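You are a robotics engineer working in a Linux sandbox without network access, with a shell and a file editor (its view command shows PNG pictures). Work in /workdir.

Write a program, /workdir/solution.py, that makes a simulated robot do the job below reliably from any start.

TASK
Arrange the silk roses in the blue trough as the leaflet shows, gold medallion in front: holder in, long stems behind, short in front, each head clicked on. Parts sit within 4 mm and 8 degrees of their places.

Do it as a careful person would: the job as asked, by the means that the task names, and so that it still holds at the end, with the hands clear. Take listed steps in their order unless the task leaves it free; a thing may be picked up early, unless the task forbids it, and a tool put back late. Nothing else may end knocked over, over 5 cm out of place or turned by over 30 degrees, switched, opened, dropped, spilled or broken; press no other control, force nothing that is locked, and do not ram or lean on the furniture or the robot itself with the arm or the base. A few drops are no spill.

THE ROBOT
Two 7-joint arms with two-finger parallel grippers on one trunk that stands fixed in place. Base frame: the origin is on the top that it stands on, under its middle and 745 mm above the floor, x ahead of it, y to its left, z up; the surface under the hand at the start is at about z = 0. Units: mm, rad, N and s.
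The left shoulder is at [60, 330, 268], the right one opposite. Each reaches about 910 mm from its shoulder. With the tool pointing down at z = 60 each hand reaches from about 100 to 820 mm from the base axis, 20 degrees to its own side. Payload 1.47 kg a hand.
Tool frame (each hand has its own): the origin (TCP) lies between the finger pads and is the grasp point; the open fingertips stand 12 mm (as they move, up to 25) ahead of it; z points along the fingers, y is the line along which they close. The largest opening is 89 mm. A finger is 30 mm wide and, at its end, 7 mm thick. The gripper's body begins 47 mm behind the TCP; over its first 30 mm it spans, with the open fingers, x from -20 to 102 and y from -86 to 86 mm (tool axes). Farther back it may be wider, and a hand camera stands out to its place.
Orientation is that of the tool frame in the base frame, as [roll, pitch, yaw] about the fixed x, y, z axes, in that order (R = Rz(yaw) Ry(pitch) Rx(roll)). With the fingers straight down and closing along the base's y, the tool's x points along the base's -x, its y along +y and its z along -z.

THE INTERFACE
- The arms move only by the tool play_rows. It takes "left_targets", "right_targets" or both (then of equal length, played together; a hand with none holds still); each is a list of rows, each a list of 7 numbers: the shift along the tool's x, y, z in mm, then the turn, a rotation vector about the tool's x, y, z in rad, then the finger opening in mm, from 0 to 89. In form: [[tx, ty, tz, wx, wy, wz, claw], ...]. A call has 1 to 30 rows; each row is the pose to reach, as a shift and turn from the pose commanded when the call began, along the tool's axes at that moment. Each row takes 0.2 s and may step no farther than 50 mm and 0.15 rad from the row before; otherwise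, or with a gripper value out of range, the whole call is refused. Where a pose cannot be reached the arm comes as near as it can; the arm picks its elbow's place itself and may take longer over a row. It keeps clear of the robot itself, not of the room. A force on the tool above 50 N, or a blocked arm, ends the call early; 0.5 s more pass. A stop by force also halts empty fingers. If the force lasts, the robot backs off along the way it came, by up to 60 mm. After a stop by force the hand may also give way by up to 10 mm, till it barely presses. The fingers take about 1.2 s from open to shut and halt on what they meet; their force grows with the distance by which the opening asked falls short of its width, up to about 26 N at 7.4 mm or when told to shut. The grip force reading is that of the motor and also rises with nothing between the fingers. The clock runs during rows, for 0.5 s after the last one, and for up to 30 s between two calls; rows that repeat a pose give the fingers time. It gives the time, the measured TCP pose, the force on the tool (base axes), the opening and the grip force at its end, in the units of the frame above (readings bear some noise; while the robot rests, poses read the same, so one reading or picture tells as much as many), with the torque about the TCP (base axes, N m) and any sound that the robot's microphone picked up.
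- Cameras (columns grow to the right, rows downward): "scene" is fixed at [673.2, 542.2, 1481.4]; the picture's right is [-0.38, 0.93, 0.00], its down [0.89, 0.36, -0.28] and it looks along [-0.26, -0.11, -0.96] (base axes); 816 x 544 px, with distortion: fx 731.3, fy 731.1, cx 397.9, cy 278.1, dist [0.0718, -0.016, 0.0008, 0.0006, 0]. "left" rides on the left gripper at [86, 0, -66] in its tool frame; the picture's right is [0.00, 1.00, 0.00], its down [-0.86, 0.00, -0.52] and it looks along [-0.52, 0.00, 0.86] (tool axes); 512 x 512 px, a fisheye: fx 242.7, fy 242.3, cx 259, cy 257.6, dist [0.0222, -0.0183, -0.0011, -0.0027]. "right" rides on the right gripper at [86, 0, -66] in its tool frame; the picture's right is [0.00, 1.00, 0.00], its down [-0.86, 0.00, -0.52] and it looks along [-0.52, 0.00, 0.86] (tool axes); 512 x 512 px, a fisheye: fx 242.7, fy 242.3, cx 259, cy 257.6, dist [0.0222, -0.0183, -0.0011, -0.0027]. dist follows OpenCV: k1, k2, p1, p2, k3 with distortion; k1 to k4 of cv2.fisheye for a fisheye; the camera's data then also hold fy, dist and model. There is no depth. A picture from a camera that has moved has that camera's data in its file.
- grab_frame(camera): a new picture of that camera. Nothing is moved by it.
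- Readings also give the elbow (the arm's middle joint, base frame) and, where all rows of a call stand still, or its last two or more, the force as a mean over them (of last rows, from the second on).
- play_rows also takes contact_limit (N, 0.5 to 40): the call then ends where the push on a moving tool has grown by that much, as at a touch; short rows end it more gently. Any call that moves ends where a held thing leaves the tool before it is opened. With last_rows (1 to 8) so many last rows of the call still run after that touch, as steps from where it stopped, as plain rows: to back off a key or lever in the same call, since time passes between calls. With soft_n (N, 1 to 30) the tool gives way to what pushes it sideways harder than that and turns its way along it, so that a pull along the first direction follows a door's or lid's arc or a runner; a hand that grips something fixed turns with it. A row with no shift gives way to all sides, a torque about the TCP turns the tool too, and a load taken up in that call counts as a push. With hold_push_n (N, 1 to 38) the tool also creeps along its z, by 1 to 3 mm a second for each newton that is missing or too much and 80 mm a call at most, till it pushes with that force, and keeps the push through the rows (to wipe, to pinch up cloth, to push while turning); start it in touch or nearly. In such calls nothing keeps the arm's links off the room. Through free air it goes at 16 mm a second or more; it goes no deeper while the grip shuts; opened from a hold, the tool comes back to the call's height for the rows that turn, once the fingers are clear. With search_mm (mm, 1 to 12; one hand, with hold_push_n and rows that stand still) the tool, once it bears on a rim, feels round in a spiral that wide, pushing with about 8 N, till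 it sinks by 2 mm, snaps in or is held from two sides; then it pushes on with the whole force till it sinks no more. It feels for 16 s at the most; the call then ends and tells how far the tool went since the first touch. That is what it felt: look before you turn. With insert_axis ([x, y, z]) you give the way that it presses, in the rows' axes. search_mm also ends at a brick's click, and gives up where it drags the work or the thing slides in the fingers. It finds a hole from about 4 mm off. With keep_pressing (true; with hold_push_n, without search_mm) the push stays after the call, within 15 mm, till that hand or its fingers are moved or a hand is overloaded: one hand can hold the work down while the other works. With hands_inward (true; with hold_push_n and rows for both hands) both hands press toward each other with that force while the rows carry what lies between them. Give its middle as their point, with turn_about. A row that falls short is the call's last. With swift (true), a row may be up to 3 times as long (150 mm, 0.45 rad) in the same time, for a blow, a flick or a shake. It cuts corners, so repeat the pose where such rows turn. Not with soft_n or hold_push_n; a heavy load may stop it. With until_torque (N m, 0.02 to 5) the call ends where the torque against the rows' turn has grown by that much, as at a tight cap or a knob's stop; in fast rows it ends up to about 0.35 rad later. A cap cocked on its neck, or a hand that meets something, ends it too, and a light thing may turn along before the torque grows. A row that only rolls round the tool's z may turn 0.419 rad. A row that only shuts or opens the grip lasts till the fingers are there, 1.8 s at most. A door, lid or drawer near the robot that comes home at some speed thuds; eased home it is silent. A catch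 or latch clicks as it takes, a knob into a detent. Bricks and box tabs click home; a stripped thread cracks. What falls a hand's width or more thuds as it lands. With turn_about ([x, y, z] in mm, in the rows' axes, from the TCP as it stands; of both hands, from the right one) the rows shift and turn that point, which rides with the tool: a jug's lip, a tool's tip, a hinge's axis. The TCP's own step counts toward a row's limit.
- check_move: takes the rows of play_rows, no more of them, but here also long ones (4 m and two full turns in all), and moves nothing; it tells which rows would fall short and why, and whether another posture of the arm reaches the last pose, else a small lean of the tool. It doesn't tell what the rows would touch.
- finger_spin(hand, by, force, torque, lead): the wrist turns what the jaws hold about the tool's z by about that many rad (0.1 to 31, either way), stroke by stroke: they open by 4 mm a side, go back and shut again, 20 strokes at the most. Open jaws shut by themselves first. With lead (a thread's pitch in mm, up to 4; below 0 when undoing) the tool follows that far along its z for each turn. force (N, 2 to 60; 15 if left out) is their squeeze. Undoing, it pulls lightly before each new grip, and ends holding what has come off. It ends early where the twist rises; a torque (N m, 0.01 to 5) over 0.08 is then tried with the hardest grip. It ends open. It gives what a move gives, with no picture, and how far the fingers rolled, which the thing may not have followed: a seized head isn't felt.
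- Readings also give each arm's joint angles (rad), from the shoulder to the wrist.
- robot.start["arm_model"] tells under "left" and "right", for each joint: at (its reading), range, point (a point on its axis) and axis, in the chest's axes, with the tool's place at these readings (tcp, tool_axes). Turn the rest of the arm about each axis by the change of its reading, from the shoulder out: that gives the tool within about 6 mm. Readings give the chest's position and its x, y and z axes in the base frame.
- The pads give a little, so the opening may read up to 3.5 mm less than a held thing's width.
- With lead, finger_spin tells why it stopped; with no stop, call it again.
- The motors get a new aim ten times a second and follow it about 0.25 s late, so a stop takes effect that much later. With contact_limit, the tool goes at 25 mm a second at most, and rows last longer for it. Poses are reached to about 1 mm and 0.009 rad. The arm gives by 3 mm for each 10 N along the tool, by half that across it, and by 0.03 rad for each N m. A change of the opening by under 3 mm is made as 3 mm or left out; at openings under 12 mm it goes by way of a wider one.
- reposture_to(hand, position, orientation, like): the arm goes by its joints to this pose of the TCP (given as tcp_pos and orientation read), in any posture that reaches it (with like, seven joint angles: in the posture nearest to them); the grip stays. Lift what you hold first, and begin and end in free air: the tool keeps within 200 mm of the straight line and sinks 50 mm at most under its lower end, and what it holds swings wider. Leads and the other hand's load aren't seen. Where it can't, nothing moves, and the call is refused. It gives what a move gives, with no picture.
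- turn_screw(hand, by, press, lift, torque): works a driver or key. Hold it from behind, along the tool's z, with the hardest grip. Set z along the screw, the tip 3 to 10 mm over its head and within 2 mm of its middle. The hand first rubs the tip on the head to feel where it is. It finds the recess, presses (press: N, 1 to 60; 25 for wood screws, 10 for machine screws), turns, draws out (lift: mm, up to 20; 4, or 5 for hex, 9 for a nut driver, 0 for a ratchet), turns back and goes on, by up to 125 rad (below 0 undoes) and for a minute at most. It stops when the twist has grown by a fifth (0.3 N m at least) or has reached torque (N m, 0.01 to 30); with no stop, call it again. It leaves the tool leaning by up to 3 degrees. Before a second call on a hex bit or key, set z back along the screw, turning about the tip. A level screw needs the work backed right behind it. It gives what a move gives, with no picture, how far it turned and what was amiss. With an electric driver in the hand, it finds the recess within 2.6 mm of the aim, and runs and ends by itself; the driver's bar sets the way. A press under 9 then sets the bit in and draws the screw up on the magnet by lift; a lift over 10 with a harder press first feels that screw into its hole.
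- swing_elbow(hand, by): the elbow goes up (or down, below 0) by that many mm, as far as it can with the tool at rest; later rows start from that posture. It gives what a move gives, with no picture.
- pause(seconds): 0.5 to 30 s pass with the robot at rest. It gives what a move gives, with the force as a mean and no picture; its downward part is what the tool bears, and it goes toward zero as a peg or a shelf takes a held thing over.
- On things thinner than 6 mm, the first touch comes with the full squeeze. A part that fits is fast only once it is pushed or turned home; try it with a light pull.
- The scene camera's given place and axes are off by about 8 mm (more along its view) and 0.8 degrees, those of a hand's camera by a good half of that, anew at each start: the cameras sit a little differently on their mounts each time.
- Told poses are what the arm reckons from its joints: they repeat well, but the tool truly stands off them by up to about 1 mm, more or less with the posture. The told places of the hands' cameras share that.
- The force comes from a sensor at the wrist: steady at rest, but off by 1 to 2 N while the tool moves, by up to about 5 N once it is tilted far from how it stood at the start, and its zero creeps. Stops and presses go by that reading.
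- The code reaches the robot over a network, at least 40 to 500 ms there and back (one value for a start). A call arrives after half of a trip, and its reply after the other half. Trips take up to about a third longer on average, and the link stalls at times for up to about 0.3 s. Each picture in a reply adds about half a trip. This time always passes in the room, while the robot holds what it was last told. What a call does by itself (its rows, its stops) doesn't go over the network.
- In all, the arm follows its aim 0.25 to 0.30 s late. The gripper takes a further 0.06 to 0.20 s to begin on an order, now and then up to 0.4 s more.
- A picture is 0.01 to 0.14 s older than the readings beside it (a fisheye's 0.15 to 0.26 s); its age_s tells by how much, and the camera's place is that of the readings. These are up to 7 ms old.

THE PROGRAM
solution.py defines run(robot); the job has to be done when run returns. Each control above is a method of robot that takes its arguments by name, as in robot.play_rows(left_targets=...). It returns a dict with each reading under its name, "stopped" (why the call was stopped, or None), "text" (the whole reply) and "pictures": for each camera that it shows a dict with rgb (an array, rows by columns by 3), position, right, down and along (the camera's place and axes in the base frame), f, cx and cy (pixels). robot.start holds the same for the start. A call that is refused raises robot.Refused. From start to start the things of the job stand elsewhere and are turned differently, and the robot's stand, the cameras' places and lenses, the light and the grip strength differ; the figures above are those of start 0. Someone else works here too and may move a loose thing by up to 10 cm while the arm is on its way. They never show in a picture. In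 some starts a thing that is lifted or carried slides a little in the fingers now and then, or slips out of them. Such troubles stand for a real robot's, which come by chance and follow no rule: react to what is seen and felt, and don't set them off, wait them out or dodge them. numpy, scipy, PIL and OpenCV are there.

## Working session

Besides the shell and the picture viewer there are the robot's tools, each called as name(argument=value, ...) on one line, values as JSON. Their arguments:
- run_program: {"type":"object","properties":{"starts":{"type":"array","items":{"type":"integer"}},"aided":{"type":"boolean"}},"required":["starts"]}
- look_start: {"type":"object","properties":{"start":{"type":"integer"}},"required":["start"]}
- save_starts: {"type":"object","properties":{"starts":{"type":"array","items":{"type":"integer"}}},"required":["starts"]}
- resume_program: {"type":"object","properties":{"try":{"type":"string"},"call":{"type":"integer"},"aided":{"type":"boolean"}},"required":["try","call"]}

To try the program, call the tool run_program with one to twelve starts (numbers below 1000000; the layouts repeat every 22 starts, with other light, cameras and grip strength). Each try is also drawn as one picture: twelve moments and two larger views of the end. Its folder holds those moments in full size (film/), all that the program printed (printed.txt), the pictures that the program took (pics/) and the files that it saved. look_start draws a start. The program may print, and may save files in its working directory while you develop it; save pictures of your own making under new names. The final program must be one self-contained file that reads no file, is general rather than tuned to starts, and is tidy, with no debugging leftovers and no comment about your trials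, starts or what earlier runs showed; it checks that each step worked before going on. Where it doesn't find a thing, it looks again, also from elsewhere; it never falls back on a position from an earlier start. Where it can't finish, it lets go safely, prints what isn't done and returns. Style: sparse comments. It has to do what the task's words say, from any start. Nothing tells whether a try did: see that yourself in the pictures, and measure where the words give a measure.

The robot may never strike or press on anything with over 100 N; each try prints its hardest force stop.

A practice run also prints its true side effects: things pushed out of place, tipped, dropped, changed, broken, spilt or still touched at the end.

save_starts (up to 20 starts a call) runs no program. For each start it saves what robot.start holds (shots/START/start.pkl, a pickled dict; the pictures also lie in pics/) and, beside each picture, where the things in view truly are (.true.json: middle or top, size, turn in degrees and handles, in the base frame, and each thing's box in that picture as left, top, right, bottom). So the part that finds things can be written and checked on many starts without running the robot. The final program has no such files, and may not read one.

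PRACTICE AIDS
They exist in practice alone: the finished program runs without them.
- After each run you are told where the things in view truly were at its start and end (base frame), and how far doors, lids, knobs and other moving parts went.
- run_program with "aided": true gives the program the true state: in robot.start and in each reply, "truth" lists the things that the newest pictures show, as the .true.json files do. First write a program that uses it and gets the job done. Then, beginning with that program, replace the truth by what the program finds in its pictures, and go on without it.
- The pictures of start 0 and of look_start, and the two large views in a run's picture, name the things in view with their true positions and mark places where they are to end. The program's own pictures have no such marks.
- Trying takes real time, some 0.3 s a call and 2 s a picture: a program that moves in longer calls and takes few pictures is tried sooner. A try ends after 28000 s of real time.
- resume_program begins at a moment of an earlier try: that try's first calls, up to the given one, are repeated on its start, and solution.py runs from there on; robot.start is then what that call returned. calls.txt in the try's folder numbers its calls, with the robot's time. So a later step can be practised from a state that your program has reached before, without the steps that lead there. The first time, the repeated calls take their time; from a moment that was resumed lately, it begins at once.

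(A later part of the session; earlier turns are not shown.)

```bash
cd /workdir; for r in 1001 1005 1008; do echo == $r; grep -E "DROP|fit_head|TRUE|TROUBLE|reach_down|lay_down|put_head|take (pink|red|white|yellow)" runs/063_start$r/dbg.txt | tr -s ' ' | sed 's/ q \[.*//' | cut -c1-170; done
```

```text
== 1001
 171.4 TRUE []
 550.0 TROUBLE it slipped out of the fingers (short)
 579.1 TRUE []
 733.5 TRUE []
 752.4 take pink [ 0.22 -0. 5.8 ] gap 48.3
 777.6 put_head 
 800.2 take yellow [-0.26 -0. 5.2 ] gap 48.3
 827.1 put_head 
 848.8 take pink [ 0.63 -0. 5. ] gap 48.3
 850.8 DROP pink f -0.70 [253.7 493. 81.7]
 858.5 TROUBLE it slipped out of the fingers (pink)
 896.2 TRUE []
 943.6 fit fit_head pink [253. 493.21 52. ] d [-2.05 1.3 0. ] dyaw 4.1 share 0.96 err [ 0. 1.21 -0.5 ] yaw 2.4 tilt 0.0/0
 943.6 fit fit_head pink [253.83 492.21 40. ] d [-1.22 0.3 0. ] dyaw -11.1 share 0.87 err [ 0.83 0.21 -12.5 ] yaw -12.9 tilt 0.0/0
 943.6 fit fit_head pink [253.86 493.32 33.6 ] d [-1.19 1.41 0. ] dyaw 13.2 share 0.85 err [ 2.75 -6.61 -15.01] yaw 11.4 tilt 51.0/0
 943.6 fit fit_head pink [254.25 491.86 33.6 ] d [-0.8 -0.05 0. ] dyaw -3.6 share 0.86 err [ 8.06 -4.62 -15.01] yaw 54.6 tilt 51.0/0
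 943.6 fit fit_head pink [253.66 490.67 33.6 ] d [-1.39 -1.24 0. ] dyaw -40.1 share 0.86 err [ 8.7 -2.73 -15.01] yaw 78.1 tilt 51.0/0
 943.6 fit fit_head pink [252.85 490.69 33.6 ] d [-2.2 -1.22 0. ] dyaw -70.7 share 0.86 err [ 7.55 1.41 -15.01] yaw -72.5 tilt 51.0/0
 943.6 fit fit_head pink [254.72 491.12 33.6 ] d [-0.33 -0.79 0. ] dyaw 14.8 share 0.86 err [ -6.17 1.23 -15.01] yaw 73.0 tilt 51.0/0
 943.6 fit fit_head pink [253.25 491.71 33.6 ] d [-1.8 -0.2 0. ] dyaw 22.7 share 0.86 err [ -4.67 -6.8 -15.01] yaw -39.1 tilt 51.0/0
 943.6 fit fit_head pink [255.18 489.61 19.5 ] d [ 0.13 -2.3 0. ] dyaw 9.4 share 0.70 err [ 2.18 -2.39 -12. ] yaw 7.7 tilt 180.0/0
 943.6 fit_head pink [253. 493.21 52. ] from [255.05 491.91 52. ] usual True share 0.96 bearing 0 err [ 0. 1.21 -0.5 ] yaw 2.4 tilt 0.0/0
 966.9 take pink [-0.15 -0. 5.6 ] gap 48.3
 991.2 put_head 
1030.7 fit fit_head white [374.45 494.92 52. ] d [-2.59 0.49 0. ] dyaw -22.3 share 0.97 err [ 1.45 -0.08 -0.5 ] yaw -23.1 tilt 0.0/0
1030.7 fit fit_head white [376.53 492.87 40. ] d [-0.51 -1.56 0. ] dyaw 9.7 share 0.91 err [ 3.53 -2.13 -12.5 ] yaw 8.9 tilt 0.0/0
1030.7 fit fit_head white [377.09 493.28 33.6 ] d [ 0.05 -1.15 0. ] dyaw -8.5 share 0.89 err [ 2.91 -9.8 -15.01] yaw -9.3 tilt 51.0/0
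1030.7 fit fit_head white [377. 492.23 33.6 ] d [-0.04 -2.19 0. ] dyaw 1.8 share 0.89 err [ 11.21 -6.59 -15.01] yaw 61.1 tilt 51.0/0
1030.7 fit fit_head white [377.29 491.57 33.6 ] d [ 0.25 -2.85 0. ] dyaw 29.9 share 0.90 err [ 8.35 3.65 -15.01] yaw -30.9 tilt 51.0/0
1030.7 fit fit_head white [376.83 491.92 33.6 ] d [-0.21 -2.5 0. ] dyaw -43.1 share 0.90 err [ 9.38 2.9 -15.01] yaw -43.9 tilt 51.0/0
1030.7 fit fit_head white [377.13 491.98 33.6 ] d [ 0.09 -2.45 0. ] dyaw 39.6 share 0.90 err [ -3.91 -4.41 -15.01] yaw -81.2 tilt 51.0/0
1030.7 fit fit_head white [376.21 492.38 33.6 ] d [-0.83 -2.05 0. ] dyaw 24.2 share 0.89 err [ -1.54 -9.25 -15.01] yaw -36.6 tilt 51.0/0
1030.7 fit fit_head white [383.25 488.51 19.5 ] d [ 6.21 -5.91 0. ] dyaw 46.9 share 0.79 err [ 10.25 -6.49 -12. ] yaw 46.1 tilt 180.0/0
1030.7 fit_head white [374.45 494.92 52. ] from [377.04 494.42 52. ] usual True share 0.97 bearing 0 err [ 1.45 -0.08 -0.5 ] yaw -23.1 tilt 0.0/0
1054.8 take white [-0.01 -0. 5.9 ] gap 48.3
1057.9 DROP white f -0.69 [372.7 495. 89.5]
1064.5 TROUBLE it slipped out of the fingers (white)
1089.7 TRUE [('whi', (313.0, 525.0, 30.0), 180)]
1126.7 fit fit_head white [318.71 530.78 52. ] d [7.81 4.63 0. ] dyaw -12.8 share 0.59 err [ 5.71 5.78 11.5 ] yaw 39.4 tilt 0.0/180
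1126.7 fit fit_head white [315.93 528.83 40. ] d [5.03 2.68 0. ] dyaw -79.6 share 0.72 err [ 2.93 3.83 -0.5 ] yaw -27.4 tilt 0.0/180
1126.7 fit fit_head white [312.3 530.26 33.6 ] d [1.39 4.11 0. ] dyaw 34.5 share 0.79 err [ 3.95 -1.44 -3.01] yaw 86.8 tilt 51.0/180
1126.7 fit fit_head white [312.4 530.26 33.6 ] d [1.5 4.12 0. ] dyaw -27.7 share 0.79 err [ 3.79 -1.62 -3.01] yaw 84.5 tilt 51.0/180
1126.7 fit fit_head white [315.46 523.24 33.6 ] d [ 4.55 -2.91 0. ] dyaw 67.3 share 0.80 err [ 1.39 6.33 -3.01] yaw 59.5 tilt 51.0/180
1126.7 fit fit_head white [315.56 523.17 33.6 ] d [ 4.66 -2.98 0. ] dyaw 8.4 share 0.80 err [ 1.34 6.24 -3.01] yaw 60.6 tilt 51.0/180
1126.7 fit fit_head white [315.56 523.34 33.6 ] d [ 4.65 -2.81 0. ] dyaw -50.9 share 0.80 err [ 1.24 6.39 -3.01] yaw 61.3 tilt 51.0/180
1126.7 fit fit_head white [316.63 524.65 33.6 ] d [ 5.73 -1.5 0. ] dyaw -85.9 share 0.79 err [-0.97 6.39 -3.01] yaw 86.3 tilt 51.0/180
1126.7 fit fit_head white [314.78 525.58 19.5 ] d [ 3.87 -0.56 0. ] dyaw -26.8 share 0.85 err [1.78 0.58 0. ] yaw 25.4 tilt 180.0/180
1126.7 fit_head white [314.78 525.58 19.5 ] from [310.91 526.15 52. ] usual True share 0.85 bearing 63 err [1.78 0.58 0. ] yaw 25.4 tilt 180.0/180
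1145.1 reach_down [320.67 516.66 35.8 ] z [-0.49 0.74 -0.45]
1149.5 take white [-9.04 -0. 17.59] gap 48.6
1193.3 lay_down white [424.1 242.62 33.6 ] 90
1234.4 fit fit_head white [424.22 242.71 52. ] d [0.12 0.09 0. ] dyaw -29.5 share 0.73 err [-0.78 11.71 9.5 ] yaw 66.7 tilt 0.0/85
1234.4 fit fit_head white [424.05 240.74 40. ] d [-0.05 -1.88 0. ] dyaw -41.5 share 0.79 err [-0.95 9.74 -2.5 ] yaw 54.8 tilt 0.0/85
1234.4 fit fit_head white [423.51 240.62 33.6 ] d [-0.59 -2. 0. ] dyaw -3.1 share 0.84 err [-1.89 1.47 -5.01] yaw -86.8 tilt 51.0/85
1234.4 fit fit_head white [423.04 235.5 33.6 ] d [-1.06 -7.12 0. ] dyaw 94.8 share 0.86 err [ 1.48 11.9 -5.01] yaw 71.1 tilt 51.0/85
1234.4 fit fit_head white [423.07 235.34 33.6 ] d [-1.03 -7.28 0. ] dyaw 33.3 share 0.86 err [ 1.7 11.64 -5.01] yaw 69.6 tilt 51.0/85
1234.4 fit fit_head white [423.07 235.48 33.6 ] d [-1.03 -7.14 0. ] dyaw -25.2 share 0.86 err [ 1.51 11.88 -5.01] yaw 71.0 tilt 51.0/85
1234.4 fit fit_head white [423.12 235.25 33.6 ] d [-0.98 -7.37 0. ] dyaw -87.0 share 0.86 err [ 1.79 11.54 -5.01] yaw 69.3 tilt 51.0/85
1234.4 fit fit_head white [423.56 240.65 33.6 ] d [-0.54 -1.97 0. ] dyaw 57.0 share 0.84 err [-1.83 1.5 -5.01] yaw -86.7 tilt 51.0/85
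1234.4 fit fit_head white [424.31 234.72 19.5 ] d [ 0.21 -7.9 0. ] dyaw -20.0 share 0.72 err [-0.69 3.72 -2. ] yaw 76.2 tilt 180.0/85
1234.4 fit_head white [423.72 242.82 39.6 ] from [424.1 242.62 33.6 ] usual False share 0.95 bearing 83 err [-2.57 1.4 7.35] yaw -2.2 tilt 88.6/85
1254.2 reach_down [425.03 253.43 45.05] z [-0.11 -0.88 -0.45]
1258.1 take white [ 0.71 0. 12.13] gap 47.2
1284.0 lay_down white [423.72 332.62 33.6 ] 90
1325.8 fit fit_head white [423.35 339.43 52. ] d [-0.37 6.81 0. ] dyaw 30.5 share 0.78 err [-1.65 10.43 14.5 ] yaw -52.2 tilt 0.0/52
1325.8 fit fit_head white [422.83 337.77 40. ] d [-0.89 5.15 0. ] dyaw -68.1 share 0.89 err [-2.17 8.77 2.5 ] yaw 29.1 tilt 0.0/52
1325.8 fit fit_head white [422.51 337.93 33.6 ] d [-1.22 5.31 0. ] dyaw 2.9 share 0.97 err [-2.05 0.78 -0.01] yaw -79.9 tilt 51.0/52
1325.8 fit fit_head white [422.6 335.44 33.6 ] d [-1.12 2.82 0. ] dyaw 92.7 share 0.93 err [ 1.32 13.7 -0.01] yaw 69.9 tilt 51.0/52
1325.8 fit fit_head white [422.33 335.71 33.6 ] d [-1.39 3.09 0. ] dyaw 29.5 share 0.93 err [ 1.43 13.76 -0.01] yaw 66.8 tilt 51.0/52
1325.8 fit fit_head white [422.38 335.67 33.6 ] d [-1.34 3.05 0. ] dyaw -25.3 share 0.93 err [ 0.84 14.06 -0.01] yaw 72.0 tilt 51.0/52
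1325.8 fit fit_head white [422.37 335.51 33.6 ] d [-1.35 2.9 0. ] dyaw -88.7 share 0.93 err [ 1.25 13.69 -0.01] yaw 68.5 tilt 51.0/52
1325.8 fit fit_head white [422.43 337.94 33.6 ] d [-1.3 5.32 0. ] dyaw 63.7 share 0.97 err [-2.02 0.8 -0.01] yaw -79.1 tilt 51.0/52
1325.8 fit fit_head white [422.83 333.45 19.5 ] d [-0.89 0.83 0. ] dyaw 1.1 share 0.83 err [-2.17 4.45 3. ] yaw -81.7 tilt 180.0/52
1325.8 fit_head white [422.51 337.93 33.6 ] from [423.72 332.62 33.6 ] usual True share 0.97 bearing 93 err [-2.05 0.78 -0.01] yaw -79.9 tilt 51.0/52
1345.5 reach_down [422. 347.24 41.15] z [ 0.04 -0.78 -0.63]
1349.8 take white [ 0.11 0. 11.86] gap 47.2
1395.3 put_head 
1437.0 fit fit_head red [254.89 411. 52. ] d [-2.51 1.08 0. ] dyaw -11.6 share 0.91 err [-0.11 1. -0.5 ] yaw -12.3 tilt 0.0/0
1437.0 fit fit_head red [255.07 410.78 40. ] d [-2.33 0.86 0. ] dyaw -16.6 share 0.83 err [ 0.07 0.78 -12.5 ] yaw -17.4 tilt 0.0/0
1437.0 fit fit_head red [255.16 412.73 33.6 ] d [-2.24 2.81 0. ] dyaw -2.2 share 0.82 err [ -0.12 -5.42 -15.01] yaw -3.0 tilt 51.0/0
1437.0 fit fit_head red [255.46 410.65 33.6 ] d [-1.94 0.73 0. ] dyaw -5.0 share 0.82 err [ 7.16 -3.99 -15.01] yaw 54.3 tilt 51.0/0
1437.0 fit fit_head red [253.51 409.88 33.6 ] d [-3.88 -0.04 0. ] dyaw -6.6 share 0.82 err [ 5.99 3.15 -15.01] yaw -67.4 tilt 51.0/0
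1437.0 fit fit_head red [255.19 411.27 33.6 ] d [-2.21 1.34 0. ] dyaw 0.6 share 0.82 err [ 0.07 9.42 -15.01] yaw -0.2 tilt 51.0/0
1437.0 fit fit_head red [256.35 409.94 33.6 ] d [-1.05 0.02 0. ] dyaw -0.2 share 0.82 err [ -5.72 4.01 -15.01] yaw 59.0 tilt 51.0/0
1437.0 fit fit_head red [254.79 410.53 33.6 ] d [-2.61 0.61 0. ] dyaw -5.4 share 0.82 err [ -7.62 -2.89 -15.01] yaw -66.2 tilt 51.0/0
1437.0 fit fit_head red [255.13 410.43 19.5 ] d [-2.26 0.51 0. ] dyaw 55.7 share 0.66 err [ 0.13 0.43 -12. ] yaw 54.9 tilt 180.0/0
1437.0 fit_head red [254.89 411. 52. ] from [257.39 409.92 52. ] usual True share 0.91 bearing 0 err [-0.11 1. -0.5 ] yaw -12.3 tilt 0.0/0
1460.2 take red [ 0.17 -0. 5.5 ] gap 48.3
1505.2 put_head 
1543.4 fit fit_head white [252.03 575.71 52. ] d [-0.66 -0.19 0. ] dyaw -46.3 share 0.97 err [ 0.03 1.71 -0.5 ] yaw -47.1 tilt 0.0/0
1543.4 fit fit_head white [253.15 575.11 40. ] d [ 0.45 -0.79 0. ] dyaw 29.3 share 0.88 err [ 1.15 1.11 -12.5 ] yaw 28.5 tilt 0.0/0
1543.4 fit fit_head white [252.83 576.76 33.6 ] d [0.13 0.85 0. ] dyaw -32.8 share 0.87 err [ -3.56 -4.12 -15.01] yaw -33.6 tilt 51.0/0
1543.4 fit fit_head white [253.82 575.45 33.6 ] d [ 1.13 -0.45 0. ] dyaw 111.6 share 0.87 err [ 2.99 9.53 -15.01] yaw -9.2 tilt 51.0/0
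1543.4 fit fit_head white [253.94 575.39 33.6 ] d [ 1.25 -0.52 0. ] dyaw 51.2 share 0.87 err [ 3.15 9.45 -15.01] yaw -9.5 tilt 51.0/0
1543.4 fit fit_head white [253.74 575.42 33.6 ] d [ 1.05 -0.48 0. ] dyaw -12.2 share 0.87 err [ 3.44 9.4 -15.01] yaw -13.0 tilt 51.0/0
1543.4 fit fit_head white [253.88 575.47 33.6 ] d [ 1.19 -0.43 0. ] dyaw -68.1 share 0.87 err [ 3. 9.55 -15.01] yaw -8.8 tilt 51.0/0
1543.4 fit fit_head white [251.79 575.9 33.6 ] d [-0.9 -0. 0. ] dyaw -18.4 share 0.86 err [ -8.19 0.22 -15.01] yaw -79.1 tilt 51.0/0
1543.4 fit fit_head white [257.32 574.35 19.5 ] d [ 4.62 -1.56 0. ] dyaw 20.2 share 0.72 err [ 5.32 0.35 -12. ] yaw 19.4 tilt 180.0/0
1543.4 fit_head white [252.03 575.71 52. ] from [252.7 575.9 52. ] usual True share 0.97 bearing 0 err [ 0.03 1.71 -0.5 ] yaw -47.1 tilt 0.0/0
1567.1 take white [-0.16 -0. 5.5 ] gap 48.3
1572.9 DROP white f 0.13 [252. 528.4 275.2]
1576.7 TROUBLE it slipped out of the fingers (white)
1611.4 TRUE [('whi', (234.0, 526.0, 31.0), 74)]
1657.2 fit fit_head white [231.35 526.77 52. ] d [ 4.46 -3.02 0. ] dyaw 59.3 share 0.66 err [-2.65 0.77 10.5 ] yaw 57.5 tilt 0.0/74
1657.2 fit fit_head white [231.84 526.68 40. ] d [ 4.95 -3.12 0. ] dyaw 11.7 share 0.78 err [-2.16 0.68 -1.5 ] yaw 9.9 tilt 0.0/74
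1657.2 fit fit_head white [226.88 527.05 33.6 ] d [-0.01 -2.74 0. ] dyaw 85.0 share 0.89 err [ 1.01 0.38 -4.01] yaw 83.3 tilt 51.0/74
1657.2 fit fit_head white [226.89 526.95 33.6 ] d [-0. -2.84 0. ] dyaw 27.5 share 0.89 err [ 1.04 0.62 -4.01] yaw 85.7 tilt 51.0/74
1657.2 fit fit_head white [226.92 526.9 33.6 ] d [ 0.03 -2.9 0. ] dyaw -32.0 share 0.89 err [ 1.07 0.64 -4.01] yaw 86.2 tilt 51.0/74
1657.2 fit fit_head white [226.89 526.94 33.6 ] d [ 0. -2.86 0. ] dyaw -92.8 share 0.89 err [ 1.04 0.58 -4.01] yaw 85.5 tilt 51.0/74
1657.2 fit fit_head white [232.34 526.4 33.6 ] d [ 5.45 -3.4 0. ] dyaw 26.3 share 0.88 err [-9.8 0.89 -4.01] yaw 84.5 tilt 51.0/74
1657.2 fit fit_head white [232.25 526.5 33.6 ] d [ 5.36 -3.3 0. ] dyaw -33.1 share 0.88 err [-9.9 0.91 -4.01] yaw 85.1 tilt 51.0/74
1657.2 fit fit_head white [233.47 524.36 19.5 ] d [ 6.58 -5.43 0. ] dyaw -8.0 share 0.78 err [-0.53 -1.64 -1. ] yaw -9.7 tilt 180.0/74
1657.2 fit_head white [225.41 527.38 38.25] from [226.89 529.79 52. ] usual False share 0.95 bearing -178 err [1.23 1.67 3.55] yaw 46.9 tilt 69.4/74
1684.7 reach_down [221.86 527.28 49.71] z [ 0.3 0.01 -0.96]
1689.3 take white [ 0.49 0. 11.71] gap 48.3
1716.4 lay_down white [424.1 242.62 33.6 ] 90
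1758.0 fit fit_head white [425.9 245.92 52. ] d [1.8 3.3 0. ] dyaw -0.8 share 0.79 err [-0.1 9.92 14.5 ] yaw 86.4 tilt 0.0/52
1758.0 fit fit_head white [424.8 244.33 40. ] d [0.7 1.71 0. ] dyaw 46.0 share 0.89 err [-1.2 8.33 2.5 ] yaw -46.7 tilt 0.0/52
1758.0 fit fit_head white [424.74 244.06 33.6 ] d [0.64 1.44 0. ] dyaw -10.6 share 0.98 err [-2.72 0.03 -0.01] yaw 76.7 tilt 51.0/52
1758.0 fit fit_head white [424.3 241.98 33.6 ] d [ 0.2 -0.64 0. ] dyaw 86.9 share 0.93 err [ 2.72 12.84 -0.01] yaw 54.2 tilt 51.0/52
1758.0 fit fit_head white [424.26 241.94 33.6 ] d [ 0.16 -0.68 0. ] dyaw 29.7 share 0.93 err [ 2.34 13.01 -0.01] yaw 57.0 tilt 51.0/52
1758.0 fit fit_head white [424.31 241.99 33.6 ] d [ 0.21 -0.63 0. ] dyaw -29.7 share 0.93 err [ 2.33 13.09 -0.01] yaw 57.5 tilt 51.0/52
1758.0 fit fit_head white [424.41 241.79 33.6 ] d [ 0.31 -0.83 0. ] dyaw -88.8 share 0.93 err [ 2.31 12.96 -0.01] yaw 58.5 tilt 51.0/52
1758.0 fit fit_head white [424.73 244.1 33.6 ] d [0.63 1.48 0. ] dyaw 49.6 share 0.98 err [-2.7 0.07 -0.01] yaw 76.9 tilt 51.0/52
1758.0 fit fit_head white [424.63 239.73 19.5 ] d [ 0.53 -2.9 0. ] dyaw 7.0 share 0.83 err [-1.37 3.73 3. ] yaw -85.8 tilt 180.0/52
1758.0 fit_head white [424.74 244.06 33.6 ] from [424.1 242.62 33.6 ] usual True share 0.98 bearing 80 err [-2.72 0.03 -0.01] yaw 76.7 tilt 51.0/52
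1777.8 reach_down [426.41 253.23 41.15] z [-0.14 -0.76 -0.63]
1781.7 take white [-0.31 -0. 12.33] gap 46.9
1824.5 put_head 
== 1005
 87.0 TROUBLE the grip missed (holder)
 153.1 TRUE []
 463.9 TRUE []
 481.6 take pink [0.25 0. 5.5 ] gap 48.4
 504.9 put_head 
 525.5 take yellow [0.08 0. 5.3 ] gap 48.4
 548.6 put_head 
 570.6 take pink [-0.36 -0. 4.9 ] gap 48.4
 573.6 DROP pink f -0.40 [293.9 574.2 165.9]
 578.5 TROUBLE it slipped out of the fingers (pink)
 597.6 TRUE [('pin', (221.0, 579.0, 30.0), 180)]
 631.8 fit fit_head pink [221.56 579.27 52. ] d [-6.37 1.82 0. ] dyaw 9.2 share 0.45 err [ 0.56 0.27 11.5 ] yaw 10.4 tilt 0.0/180
 631.8 fit fit_head pink [221.31 579.41 40. ] d [-6.61 1.96 0. ] dyaw -4.4 share 0.60 err [ 0.31 0.41 -0.5 ] yaw -3.2 tilt 0.0/180
 631.8 fit fit_head pink [220.78 582.05 33.6 ] d [-7.14 4.6 0. ] dyaw 8.3 share 0.69 err [ 0.42 -5.09 -3.01] yaw 9.5 tilt 51.0/180
 631.8 fit fit_head pink [217.87 579.75 33.6 ] d [-10.05 2.3 0. ] dyaw 33.1 share 0.70 err [ 5.03 0.65 -3.01] yaw -85.7 tilt 51.0/180
 631.8 fit fit_head pink [218.65 578.47 33.6 ] d [-9.27 1.02 0. ] dyaw -5.1 share 0.69 err [ 5.26 2.42 -3.01] yaw -63.8 tilt 51.0/180
 631.8 fit fit_head pink [219.15 577.63 33.6 ] d [-8.77 0.18 0. ] dyaw -52.2 share 0.69 err [ 4.91 3.2 -3.01] yaw -50.9 tilt 51.0/180
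 631.8 fit fit_head pink [223.92 577.78 33.6 ] d [-4. 0.33 0. ] dyaw 5.7 share 0.69 err [-4.28 2.61 -3.01] yaw 67.0 tilt 51.0/180
 631.8 fit fit_head pink [224.25 578.27 33.6 ] d [-3.67 0.82 0. ] dyaw -46.2 share 0.69 err [-4.42 2.05 -3.01] yaw 75.1 tilt 51.0/180
< truncated lines 151-331 >
...6 52. ] from [458.45 642.37 52. ] usual True share 0.94 bearing 0 err [-0.98 0.76 -0.5 ] yaw 10.7 tilt 0.0/0
 673.0 take yellow [ 0.47 -0. 5.5 ] gap 48.4
 694.4 put_head 
 728.6 fit fit_head pink [335.69 557.84 52. ] d [0.87 4. 0. ] dyaw -26.9 share 0.96 err [-0.31 0.84 -0.5 ] yaw -26.7 tilt 0.0/0
 728.6 fit fit_head pink [336.32 556.91 40. ] d [1.49 3.06 0. ] dyaw 41.5 share 0.88 err [ 0.32 -0.09 -12.5 ] yaw 41.7 tilt 0.0/0
 728.6 fit fit_head pink [336.51 558.3 33.6 ] d [1.69 4.46 0. ] dyaw 9.3 share 0.87 err [ 1.87 -6.74 -15.01] yaw 9.5 tilt 51.0/0
 728.6 fit fit_head pink [336.89 556.38 33.6 ] d [2.06 2.54 0. ] dyaw 2.4 share 0.88 err [ 8.13 -4.37 -15.01] yaw 62.6 tilt 51.0/0
 728.6 fit fit_head pink [336.13 555.58 33.6 ] d [1.3 1.74 0. ] dyaw -28.5 share 0.88 err [ 8.28 -1.18 -15.01] yaw -88.3 tilt 51.0/0
 728.6 fit fit_head pink [335.6 557.4 33.6] d [0.77 3.56 0. ] dyaw -30.5 share 0.87 err [ 3.7 7.45 -15.01] yaw -30.2 tilt 51.0/0
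 728.6 fit fit_head pink [337.44 556.06 33.6 ] d [2.62 2.22 0. ] dyaw 13.6 share 0.88 err [ -6.39 1.33 -15.01] yaw 73.9 tilt 51.0/0
 728.6 fit fit_head pink [335.89 556.84 33.6 ] d [1.06 3. 0. ] dyaw 18.6 share 0.88 err [ -5.48 -6.3 -15.01] yaw -41.1 tilt 51.0/0
 728.6 fit fit_head pink [337.77 554.86 19.5 ] d [2.95 1.02 0. ] dyaw 27.1 share 0.72 err [ 1.77 -2.14 -12. ] yaw 27.4 tilt 180.0/0
 728.6 fit_head pink [335.69 557.84 52. ] from [334.82 553.85 52. ] usual True share 0.96 bearing 0 err [-0.31 0.84 -0.5 ] yaw -26.7 tilt 0.0/0
 749.8 take pink [0.25 0. 5.6 ] gap 48.4
 770.6 put_head 
 804.5 fit fit_head white [456.28 557.68 52. ] d [-4.54 1.3 0. ] dyaw -13.8 share 0.97 err [ 0.28 0.68 -0.5 ] yaw -13.6 tilt 0.0/0
 804.5 fit fit_head white [458.08 555.93 40. ] d [-2.73 -0.45 0. ] dyaw -33.6 share 0.91 err [ 2.08 -1.07 -12.5 ] yaw -33.3 tilt 0.0/0
 804.5 fit fit_head white [458.65 556.57 33.6 ] d [-2.17 0.2 0. ] dyaw -1.7 share 0.90 err [ 2.44 -8.58 -15.01] yaw -1.5 tilt 51.0/0
 804.5 fit fit_head white [458.71 555.84 33.6 ] d [-2.1 -0.53 0. ] dyaw -11.7 share 0.90 err [ 8.83 -6.56 -15.01] yaw 48.5 tilt 51.0/0
 804.5 fit fit_head white [458.02 554.89 33.6 ] d [-2.8 -1.49 0. ] dyaw 7.1 share 0.90 err [ 8.51 2.83 -15.01] yaw -52.7 tilt 51.0/0
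 804.5 fit fit_head white [458.01 554.93 33.6 ] d [-2.8 -1.45 0. ] dyaw -53.7 share 0.90 err [ 8.56 2.79 -15.01] yaw -53.4 tilt 51.0/0
 804.5 fit fit_head white [458.22 555.23 33.6 ] d [-2.59 -1.14 0. ] dyaw 38.6 share 0.90 err [ -5.84 -3.03 -15.01] yaw -81.1 tilt 51.0/0
 804.5 fit fit_head white [457.47 555.26 33.6 ] d [-3.35 -1.11 0. ] dyaw 18.0 share 0.90 err [ -3.96 -7.83 -15.01] yaw -41.7 tilt 51.0/0
 804.5 fit fit_head white [463.86 551.76 19.5 ] d [ 3.04 -4.62 0. ] dyaw -64.5 share 0.80 err [ 7.86 -5.24 -12. ] yaw -64.3 tilt 180.0/0
 804.5 fit_head white [456.28 557.68 52. ] from [460.81 556.38 52. ] usual True share 0.97 bearing 0 err [ 0.28 0.68 -0.5 ] yaw -13.6 tilt 0.0/0
 826.2 take white [ 0.25 -0. 5.1 ] gap 48.4
 846.3 put_head 
 880.9 fit fit_head red [335.91 475.6 52. ] d [-1.25 1.75 0. ] dyaw 34.7 share 0.91 err [-0.09 0.6 -0.5 ] yaw 35.0 tilt 0.0/0
 880.9 fit fit_head red [335.93 475.56 40. ] d [-1.23 1.7 0. ] dyaw 36.7 share 0.85 err [ -0.07 0.56 -12.5 ] yaw 37.0 tilt 0.0/0
 880.9 fit fit_head red [336.15 477.4 33.6 ] d [-1.01 3.54 0. ] dyaw -10.0 share 0.85 err [ -1.23 -5.65 -15.01] yaw -9.7 tilt 51.0/0
 880.9 fit fit_head red [336.41 475.27 33.6 ] d [-0.75 1.42 0. ] dyaw -5.4 share 0.85 err [ 7.08 -4.42 -15.01] yaw 54.8 tilt 51.0/0
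 880.9 fit fit_head red [334.44 474.93 33.6 ] d [-2.72 1.07 0. ] dyaw -2.4 share 0.85 err [ 5.65 3.74 -15.01] yaw -62.1 tilt 51.0/0
 880.9 fit fit_head red [336.19 476.22 33.6 ] d [-0.97 2.36 0. ] dyaw -3.2 share 0.84 err [ 0.61 9.37 -15.01] yaw -2.9 tilt 51.0/0
 880.9 fit fit_head red [337.15 474.79 33.6 ] d [-0.01 0.94 0. ] dyaw 4.4 share 0.85 err [ -6.22 3.28 -15.01] yaw 64.7 tilt 51.0/0
 880.9 fit fit_head red [335.54 475.64 33.6 ] d [-1.62 1.78 0. ] dyaw -3.5 share 0.85 err [ -7.74 -3.04 -15.01] yaw -63.2 tilt 51.0/0
 880.9 fit fit_head red [335.8 475.57 19.5 ] d [-1.36 1.71 0. ] dyaw -9.7 share 0.69 err [ -0.2 0.57 -12. ] yaw -9.5 tilt 180.0/0
 880.9 fit_head red [335.91 475.6 52. ] from [337.16 473.85 52. ] usual True share 0.91 bearing 0 err [-0.09 0.6 -0.5 ] yaw 35.0 tilt 0.0/0
 902.9 take red [-0.37 -0. 5.1 ] gap 48.4
 908.1 DROP red f 0.34 [341.4 416. 274.5]
 912.0 TROUBLE it slipped out of the fingers (red)
 942.2 TRUE [('red', (358.0, 516.0, 27.0), 51)]
 987.1 fit fit_head red [349.9 519.89 52. ] d [-3.08 3.96 0. ] dyaw -33.1 share 0.62 err [-8.1 3.89 14.5 ] yaw 73.1 tilt 0.0/51
 987.1 fit fit_head red [351.02 518.56 40. ] d [-1.96 2.64 0. ] dyaw -50.7 share 0.74 err [-6.98 2.56 2.5 ] yaw 55.5 tilt 0.0/51
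 987.1 fit fit_head red [350.37 518.25 33.6 ] d [-2.61 2.33 0. ] dyaw 79.9 share 0.93 err [ 0.41 0.85 -0.01] yaw 6.1 tilt 51.0/51
 987.1 fit fit_head red [350.36 518.25 33.6 ] d [-2.62 2.32 0. ] dyaw 20.1 share 0.93 err [ 0.4 0.87 -0.01] yaw 6.3 tilt 51.0/51
 987.1 fit fit_head red [350.38 518.28 33.6 ] d [-2.6 2.36 0. ] dyaw -40.4 share 0.93 err [ 0.41 0.85 -0.01] yaw 5.9 tilt 51.0/51
 987.1 fit fit_head red [350.37 518.25 33.6 ] d [-2.62 2.33 0. ] dyaw -99.8 share 0.93 err [ 0.41 0.9 -0.01] yaw 6.5 tilt 51.0/51
 987.1 fit fit_head red [354.51 517.38 33.6 ] d [1.52 1.45 0. ] dyaw 15.6 share 0.85 err [-11.4 3.38 -0.01] yaw 1.8 tilt 51.0/51
 987.1 fit fit_head red [354.55 517.42 33.6 ] d [1.57 1.5 0. ] dyaw -40.8 share 0.85 err [-11.47 2.91 -0.01] yaw 5.5 tilt 51.0/51
 987.1 fit fit_head red [354.48 516.47 19.5 ] d [1.49 0.55 0. ] dyaw -4.5 share 0.78 err [-3.52 0.47 3. ] yaw -78.3 tilt 180.0/51
 987.1 fit_head red [350.36 518.25 33.6 ] from [352.98 515.92 52. ] usual True share 0.93 bearing 170 err [ 0.4 0.87 -0.01] yaw 6.3 tilt 51.0/51
1002.7 reach_down [350.36 518.25 53.6 ] z [ 0. 0. -1.]
1006.7 take red [ 0.02 -0. 19.9 ] gap 48.8
1046.9 lay_down red [495.9 298.52 33.6 ] 90
1086.2 fit fit_head red [490.74 299.61 52. ] d [-5.16 1.09 0. ] dyaw -6.9 share 0.59 err [-1.26 8.61 14.5 ] yaw 9.4 tilt 0.0/52
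1086.2 fit fit_head red [491.62 298.55 40. ] d [-4.28 0.03 0. ] dyaw -35.9 share 0.73 err [-0.38 7.55 2.5 ] yaw -19.6 tilt 0.0/52
1086.2 fit fit_head red [491.66 298.85 33.6 ] d [-4.24 0.33 0. ] dyaw 5.4 share 0.92 err [ 0.46 -0.27 -0.01] yaw 21.7 tilt 51.0/52
1086.2 fit fit_head red [491.66 298.85 33.6 ] d [-4.24 0.33 0. ] dyaw -54.6 share 0.92 err [ 0.47 -0.27 -0.01] yaw 21.7 tilt 51.0/52
1086.2 fit fit_head red [491.58 298.83 33.6 ] d [-4.32 0.31 0. ] dyaw -114.5 share 0.93 err [ 0.4 -0.29 -0.01] yaw 21.8 tilt 51.0/52
1086.2 fit fit_head red [492.58 294.94 33.6 ] d [-3.32 -3.58 0. ] dyaw 20.0 share 0.81 err [-2.24 11.6 -0.01] yaw 36.2 tilt 51.0/52
1086.2 fit fit_head red [492.68 294.82 33.6 ] d [-3.22 -3.7 0. ] dyaw -37.5 share 0.81 err [-2.47 11.35 -0.01] yaw 38.7 tilt 51.0/52
1086.2 fit fit_head red [491.63 298.87 33.6 ] d [-4.27 0.35 0. ] dyaw 65.7 share 0.92 err [ 0.47 -0.25 -0.01] yaw 21.9 tilt 51.0/52
1086.2 fit fit_head red [492.22 294.16 19.5 ] d [-3.68 -4.36 0. ] dyaw 18.6 share 0.76 err [0.22 3.16 3. ] yaw 34.8 tilt 180.0/52
1086.2 fit_head red [491.58 298.83 33.6 ] from [495.9 298.52 33.6 ] usual True share 0.93 bearing 96 err [ 0.4 -0.29 -0.01] yaw 21.8 tilt 51.0/52
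1103.1 reach_down [491.22 302.36 45.06] z [ 0.03 -0.29 -0.96]
1106.7 take red [-0.44 0. 12.32] gap 47.2
1132.0 lay_down red [495.52 388.52 33.6 ] 90
1172.2 fit fit_head red [493.31 387.93 52. ] d [-2.21 -0.59 0. ] dyaw -12.5 share 0.60 err [-0.69 8.93 14.5 ] yaw 9.8 tilt 0.0/52
1172.2 fit fit_head red [494.31 386.97 40. ] d [-1.21 -1.55 0. ] dyaw -7.2 share 0.73 err [0.31 7.97 2.5 ] yaw 15.0 tilt 0.0/52
1172.2 fit fit_head red [494.46 387.17 33.6 ] d [-1.06 -1.35 0. ] dyaw 0.8 share 0.93 err [ 0.61 0.02 -0.01] yaw 23.1 tilt 51.0/52
1172.2 fit fit_head red [494.46 387.18 33.6 ] d [-1.06 -1.34 0. ] dyaw -59.1 share 0.93 err [ 0.63 0.03 -0.01] yaw 23.2 tilt 51.0/52
1172.2 fit fit_head red [494.48 387.19 33.6 ] d [-1.04 -1.33 0. ] dyaw -119.0 share 0.93 err [ 0.65 0.03 -0.01] yaw 23.2 tilt 51.0/52
1172.2 fit fit_head red [495.03 382.91 33.6 ] d [-0.49 -5.61 0. ] dyaw 17.8 share 0.82 err [-1.49 11.67 -0.01] yaw 40.0 tilt 51.0/52
1172.2 fit fit_head red [495.03 382.92 33.6 ] d [-0.49 -5.6 0. ] dyaw -41.2 share 0.82 err [-1.64 11.63 -0.01] yaw 41.1 tilt 51.0/52
1172.2 fit fit_head red [494.46 387.17 33.6 ] d [-1.06 -1.35 0. ] dyaw 60.8 share 0.93 err [ 0.6 0.01 -0.01] yaw 23.0 tilt 51.0/52
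1172.2 fit fit_head red [494.88 382.6 19.5 ] d [-0.65 -5.92 0. ] dyaw -7.5 share 0.77 err [0.88 3.6 3. ] yaw 14.7 tilt 180.0/52
1172.2 fit_head red [494.46 387.18 33.6 ] from [495.52 388.52 33.6 ] usual True share 0.93 bearing 91 err [ 0.63 0.03 -0.01] yaw 23.2 tilt 51.0/52
1190.4 reach_down [494.27 396.51 41.15] z [ 0.02 -0.78 -0.63]
1194.4 take red [-0.09 0. 11.88] gap 47.2
1232.8 put_head 
1271.6 fit fit_head white [336.04 639.79 52. ] d [-0.42 -0.06 0. ] dyaw 59.6 share 0.97 err [ 0.04 0.79 -0.5 ] yaw 59.9 tilt 0.0/0
1271.6 fit fit_head white [336.89 639.33 40. ] d [ 0.43 -0.52 0. ] dyaw -56.4 share 0.90 err [ 0.89 0.33 -12.5 ] yaw -56.1 tilt 0.0/0
1271.6 fit fit_head white [336.09 640.85 33.6 ] d [-0.37 1. 0. ] dyaw -53.9 share 0.89 err [ -6.48 -2.99 -15.01] yaw -53.6 tilt 51.0/0
1271.6 fit fit_head white [337.01 639.87 33.6 ] d [0.55 0.02 0. ] dyaw 101.6 share 0.89 err [ 3.56 8.63 -15.01] yaw -18.2 tilt 51.0/0
1271.6 fit fit_head white [337.19 639.84 33.6 ] d [ 0.73 -0.02 0. ] dyaw 46.1 share 0.89 err [ 3.12 8.76 -15.01] yaw -13.7 tilt 51.0/0
1271.6 fit fit_head white [337.19 640.03 33.6 ] d [0.73 0.17 0. ] dyaw -11.8 share 0.89 err [ 2.83 9.02 -15.01] yaw -11.6 tilt 51.0/0
1271.6 fit fit_head white [337.3 640.02 33.6 ] d [0.83 0.17 0. ] dyaw -73.4 share 0.89 err [ 3.15 8.97 -15.01] yaw -13.1 tilt 51.0/0
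1271.6 fit fit_head white [335.9 639.9 33.6] d [-0.56 0.05 0. ] dyaw -23.3 share 0.89 err [ -8.2 -0.08 -15.01] yaw -83.1 tilt 51.0/0
1271.6 fit fit_head white [340.86 638.2 19.5 ] d [ 4.4 -1.65 0. ] dyaw 25.0 share 0.75 err [ 4.86 -0.8 -12. ] yaw 25.3 tilt 180.0/0
1271.6 fit_head white [336.04 639.79 52. ] from [336.46 639.85 52. ] usual True share 0.97 bearing 0 err [ 0.04 0.79 -0.5 ] yaw 59.9 tilt 0.0/0
1293.2 take white [0.26 0. 5.6 ] gap 48.4
1298.5 DROP white f 0.10 [336.4 605.8 274.8]
1302.1 TROUBLE it slipped out of the fingers (white)
1321.5 TRUE [('whi', (276.0, 605.0, 30.0), 180)]
1357.8 fit fit_head white [274.28 603.45 52. ] d [-4.33 -0.16 0. ] dyaw 29.6 share 0.61 err [-1.72 -1.55 11.5 ] yaw 28.9 tilt 0.0/180
1357.8 fit fit_head white [276.59 604.88 40. ] d [-2.03 1.27 0. ] dyaw 23.9 share 0.71 err [ 0.59 -0.12 -0.5 ] yaw 23.1 tilt 0.0/180
1357.8 fit fit_head white [275.94 608.61 33.6 ] d [-2.67 5. 0. ] dyaw -11.9 share 0.78 err [-1.71 -4.38 -3.01] yaw -12.7 tilt 51.0/180
1357.8 fit fit_head white [275.6 608.85 33.6 ] d [-3.02 5.24 0. ] dyaw -67.6 share 0.78 err [-1.44 -4.25 -3.01] yaw -8.3 tilt 51.0/180
1357.8 fit fit_head white [277.61 602.38 33.6 ] d [-1. -1.23 0. ] dyaw 76.2 share 0.80 err [-0.7 5.21 -3.01] yaw 15.5 tilt 51.0/180
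1357.8 fit fit_head white [277.64 602.62 33.6 ] d [-0.98 -0.99 0. ] dyaw 17.4 share 0.80 err [-0.84 5.4 -3.01] yaw 16.7 tilt 51.0/180
1357.8 fit fit_head white [277.64 602.46 33.6 ] d [-0.97 -1.15 0. ] dyaw -43.9 share 0.80 err [-0.65 5.29 -3.01] yaw 15.3 tilt 51.0/180
1357.8 fit fit_head white [276.64 608.45 33.6 ] d [-1.98 4.84 0. ] dyaw 41.2 share 0.78 err [-1.97 -4.29 -3.01] yaw -19.6 tilt 51.0/180
1357.8 fit fit_head white [276.55 606.51 19.5 ] d [-2.06 2.9 0. ] dyaw 0.4 share 0.84 err [0.55 1.51 0. ] yaw -0.4 tilt 180.0/180
1357.8 fit_head white [276.55 606.51 19.5 ] from [278.61 603.61 52. ] usual True share 0.84 bearing 91 err [0.55 1.51 0. ] yaw -0.4 tilt 180.0/180
1387.9 reach_down [276.43 617.21 35.8 ] z [ 0.01 -0.89 -0.45]
1391.4 take white [-10.08 -0. 17.24] gap 48.8
1418.3 lay_down white [495.9 298.52 33.6 ] 90
1457.0 fit fit_head white [495.4 294.22 52. ] d [-0.5 -4.3 0. ] dyaw -23.5 share 0.76 err [-0.6 13.22 9.5 ] yaw -19.3 tilt 0.0/75
1457.0 fit fit_head white [496.48 291.72 40. ] d [ 0.58 -6.8 0. ] dyaw 7.1 share 0.82 err [ 0.48 10.72 -2.5 ] yaw 11.3 tilt 0.0/75
1457.0 fit fit_head white [496.23 291.04 33.6 ] d [ 0.33 -7.48 0. ] dyaw 3.6 share 0.89 err [ 0.78 1.9 -5.01] yaw 7.9 tilt 51.0/75
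1457.0 fit fit_head white [496.04 292.01 33.6 ] d [ 0.14 -6.51 0. ] dyaw -44.8 share 0.88 err [ 2.21 3.15 -5.01] yaw 19.4 tilt 51.0/75
1457.0 fit fit_head white [496.14 288.01 33.6 ] d [ 0.25 -10.51 0. ] dyaw 46.6 share 0.88 err [ 2. 14.95 -5.01] yaw -9.1 tilt 51.0/75
1457.0 fit fit_head white [496.11 287.99 33.6 ] d [ 0.21 -10.53 0. ] dyaw -16.5 share 0.89 err [ 2.4 14.82 -5.01] yaw -12.3 tilt 51.0/75
1457.0 fit fit_head white [496.04 288.07 33.6 ] d [ 0.14 -10.45 0. ] dyaw -75.4 share 0.89 err [ 2.18 14.95 -5.01] yaw -11.2 tilt 51.0/75
1457.0 fit fit_head white [496.29 291.04 33.6 ] d [ 0.39 -7.48 0. ] dyaw 62.8 share 0.89 err [ 0.72 1.89 -5.01] yaw 7.1 tilt 51.0/75
1457.0 fit fit_head white [495.82 287.53 19.5 ] d [ -0.08 -10.99 0. ] dyaw -54.1 share 0.74 err [-0.18 6.53 -2. ] yaw -49.9 tilt 180.0/75
1457.0 fit_head white [496.29 291.04 33.6 ] from [495.9 298.52 33.6 ] usual True share 0.89 bearing 93 err [ 0.72 1.89 -5.01] yaw 7.1 tilt 51.0/75
1475.6 reach_down [495.79 300.35 41.15] z [ 0.04 -0.78 -0.63]
1480.0 take white [ 0.34 -0. 12.18] gap 48.4
1851.4 TROUBLE the head doesn't click on
1926.3 TRUE [('whi', (495.0, 282.0, 27.0), 51)]
1970.0 fit fit_head white [496.68 291.53 52. ] d [8.75 1.04 0. ] dyaw 29.3 share 0.80 err [ 1.68 9.53 14.5 ] yaw 35.6 tilt 0.0/51
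1970.0 fit fit_head white [495.32 290.24 40. ] d [ 7.39 -0.24 0. ] dyaw -22.3 share 0.90 err [0.32 8.24 2.5 ] yaw -16.1 tilt 0.0/51
1970.0 fit fit_head white [495.1 290.33 33.6 ] d [ 7.17 -0.16 0. ] dyaw -1.5 share 0.98 err [-0.07 0.17 -0.01] yaw 4.8 tilt 51.0/51
1970.0 fit fit_head white [495. 290.38 33.6 ] d [ 7.07 -0.1 0. ] dyaw -59.0 share 0.98 err [ 0.17 0.23 -0.01] yaw 7.2 tilt 51.0/51
1970.0 fit fit_head white [495.39 288.13 33.6 ] d [ 7.46 -2.35 0. ] dyaw 41.5 share 0.95 err [ 2.96 13.88 -0.01] yaw -12.3 tilt 51.0/51
1970.0 fit fit_head white [495.41 288.05 33.6 ] d [ 7.48 -2.44 0. ] dyaw -18.8 share 0.95 err [ 3.01 13.78 -0.01] yaw -12.5 tilt 51.0/51
1970.0 fit fit_head white [495.38 288.17 33.6 ] d [ 7.44 -2.31 0. ] dyaw -75.4 share 0.95 err [ 2.51 14.05 -0.01] yaw -9.2 tilt 51.0/51
1970.0 fit fit_head white [495.06 290.37 33.6 ] d [ 7.12 -0.12 0. ] dyaw 60.3 share 0.98 err [ 0.13 0.21 -0.01] yaw 6.5 tilt 51.0/51
1970.0 fit fit_head white [496.78 286.69 19.5 ] d [ 8.85 -3.79 0. ] dyaw 35.2 share 0.85 err [1.78 4.69 3. ] yaw 41.5 tilt 180.0/51
1970.0 fit_head white [495.06 290.37 33.6 ] from [487.93 290.49 52. ] usual True share 0.98 bearing 91 err [ 0.13 0.21 -0.01] yaw 6.5 tilt 51.0/51
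1999.2 reach_down [494.97 299.69 41.15] z [ 0.01 -0.78 -0.63]
2002.7 take white [-0.1 -0. 12.24] gap 48.4
2039.8 put_head 
```

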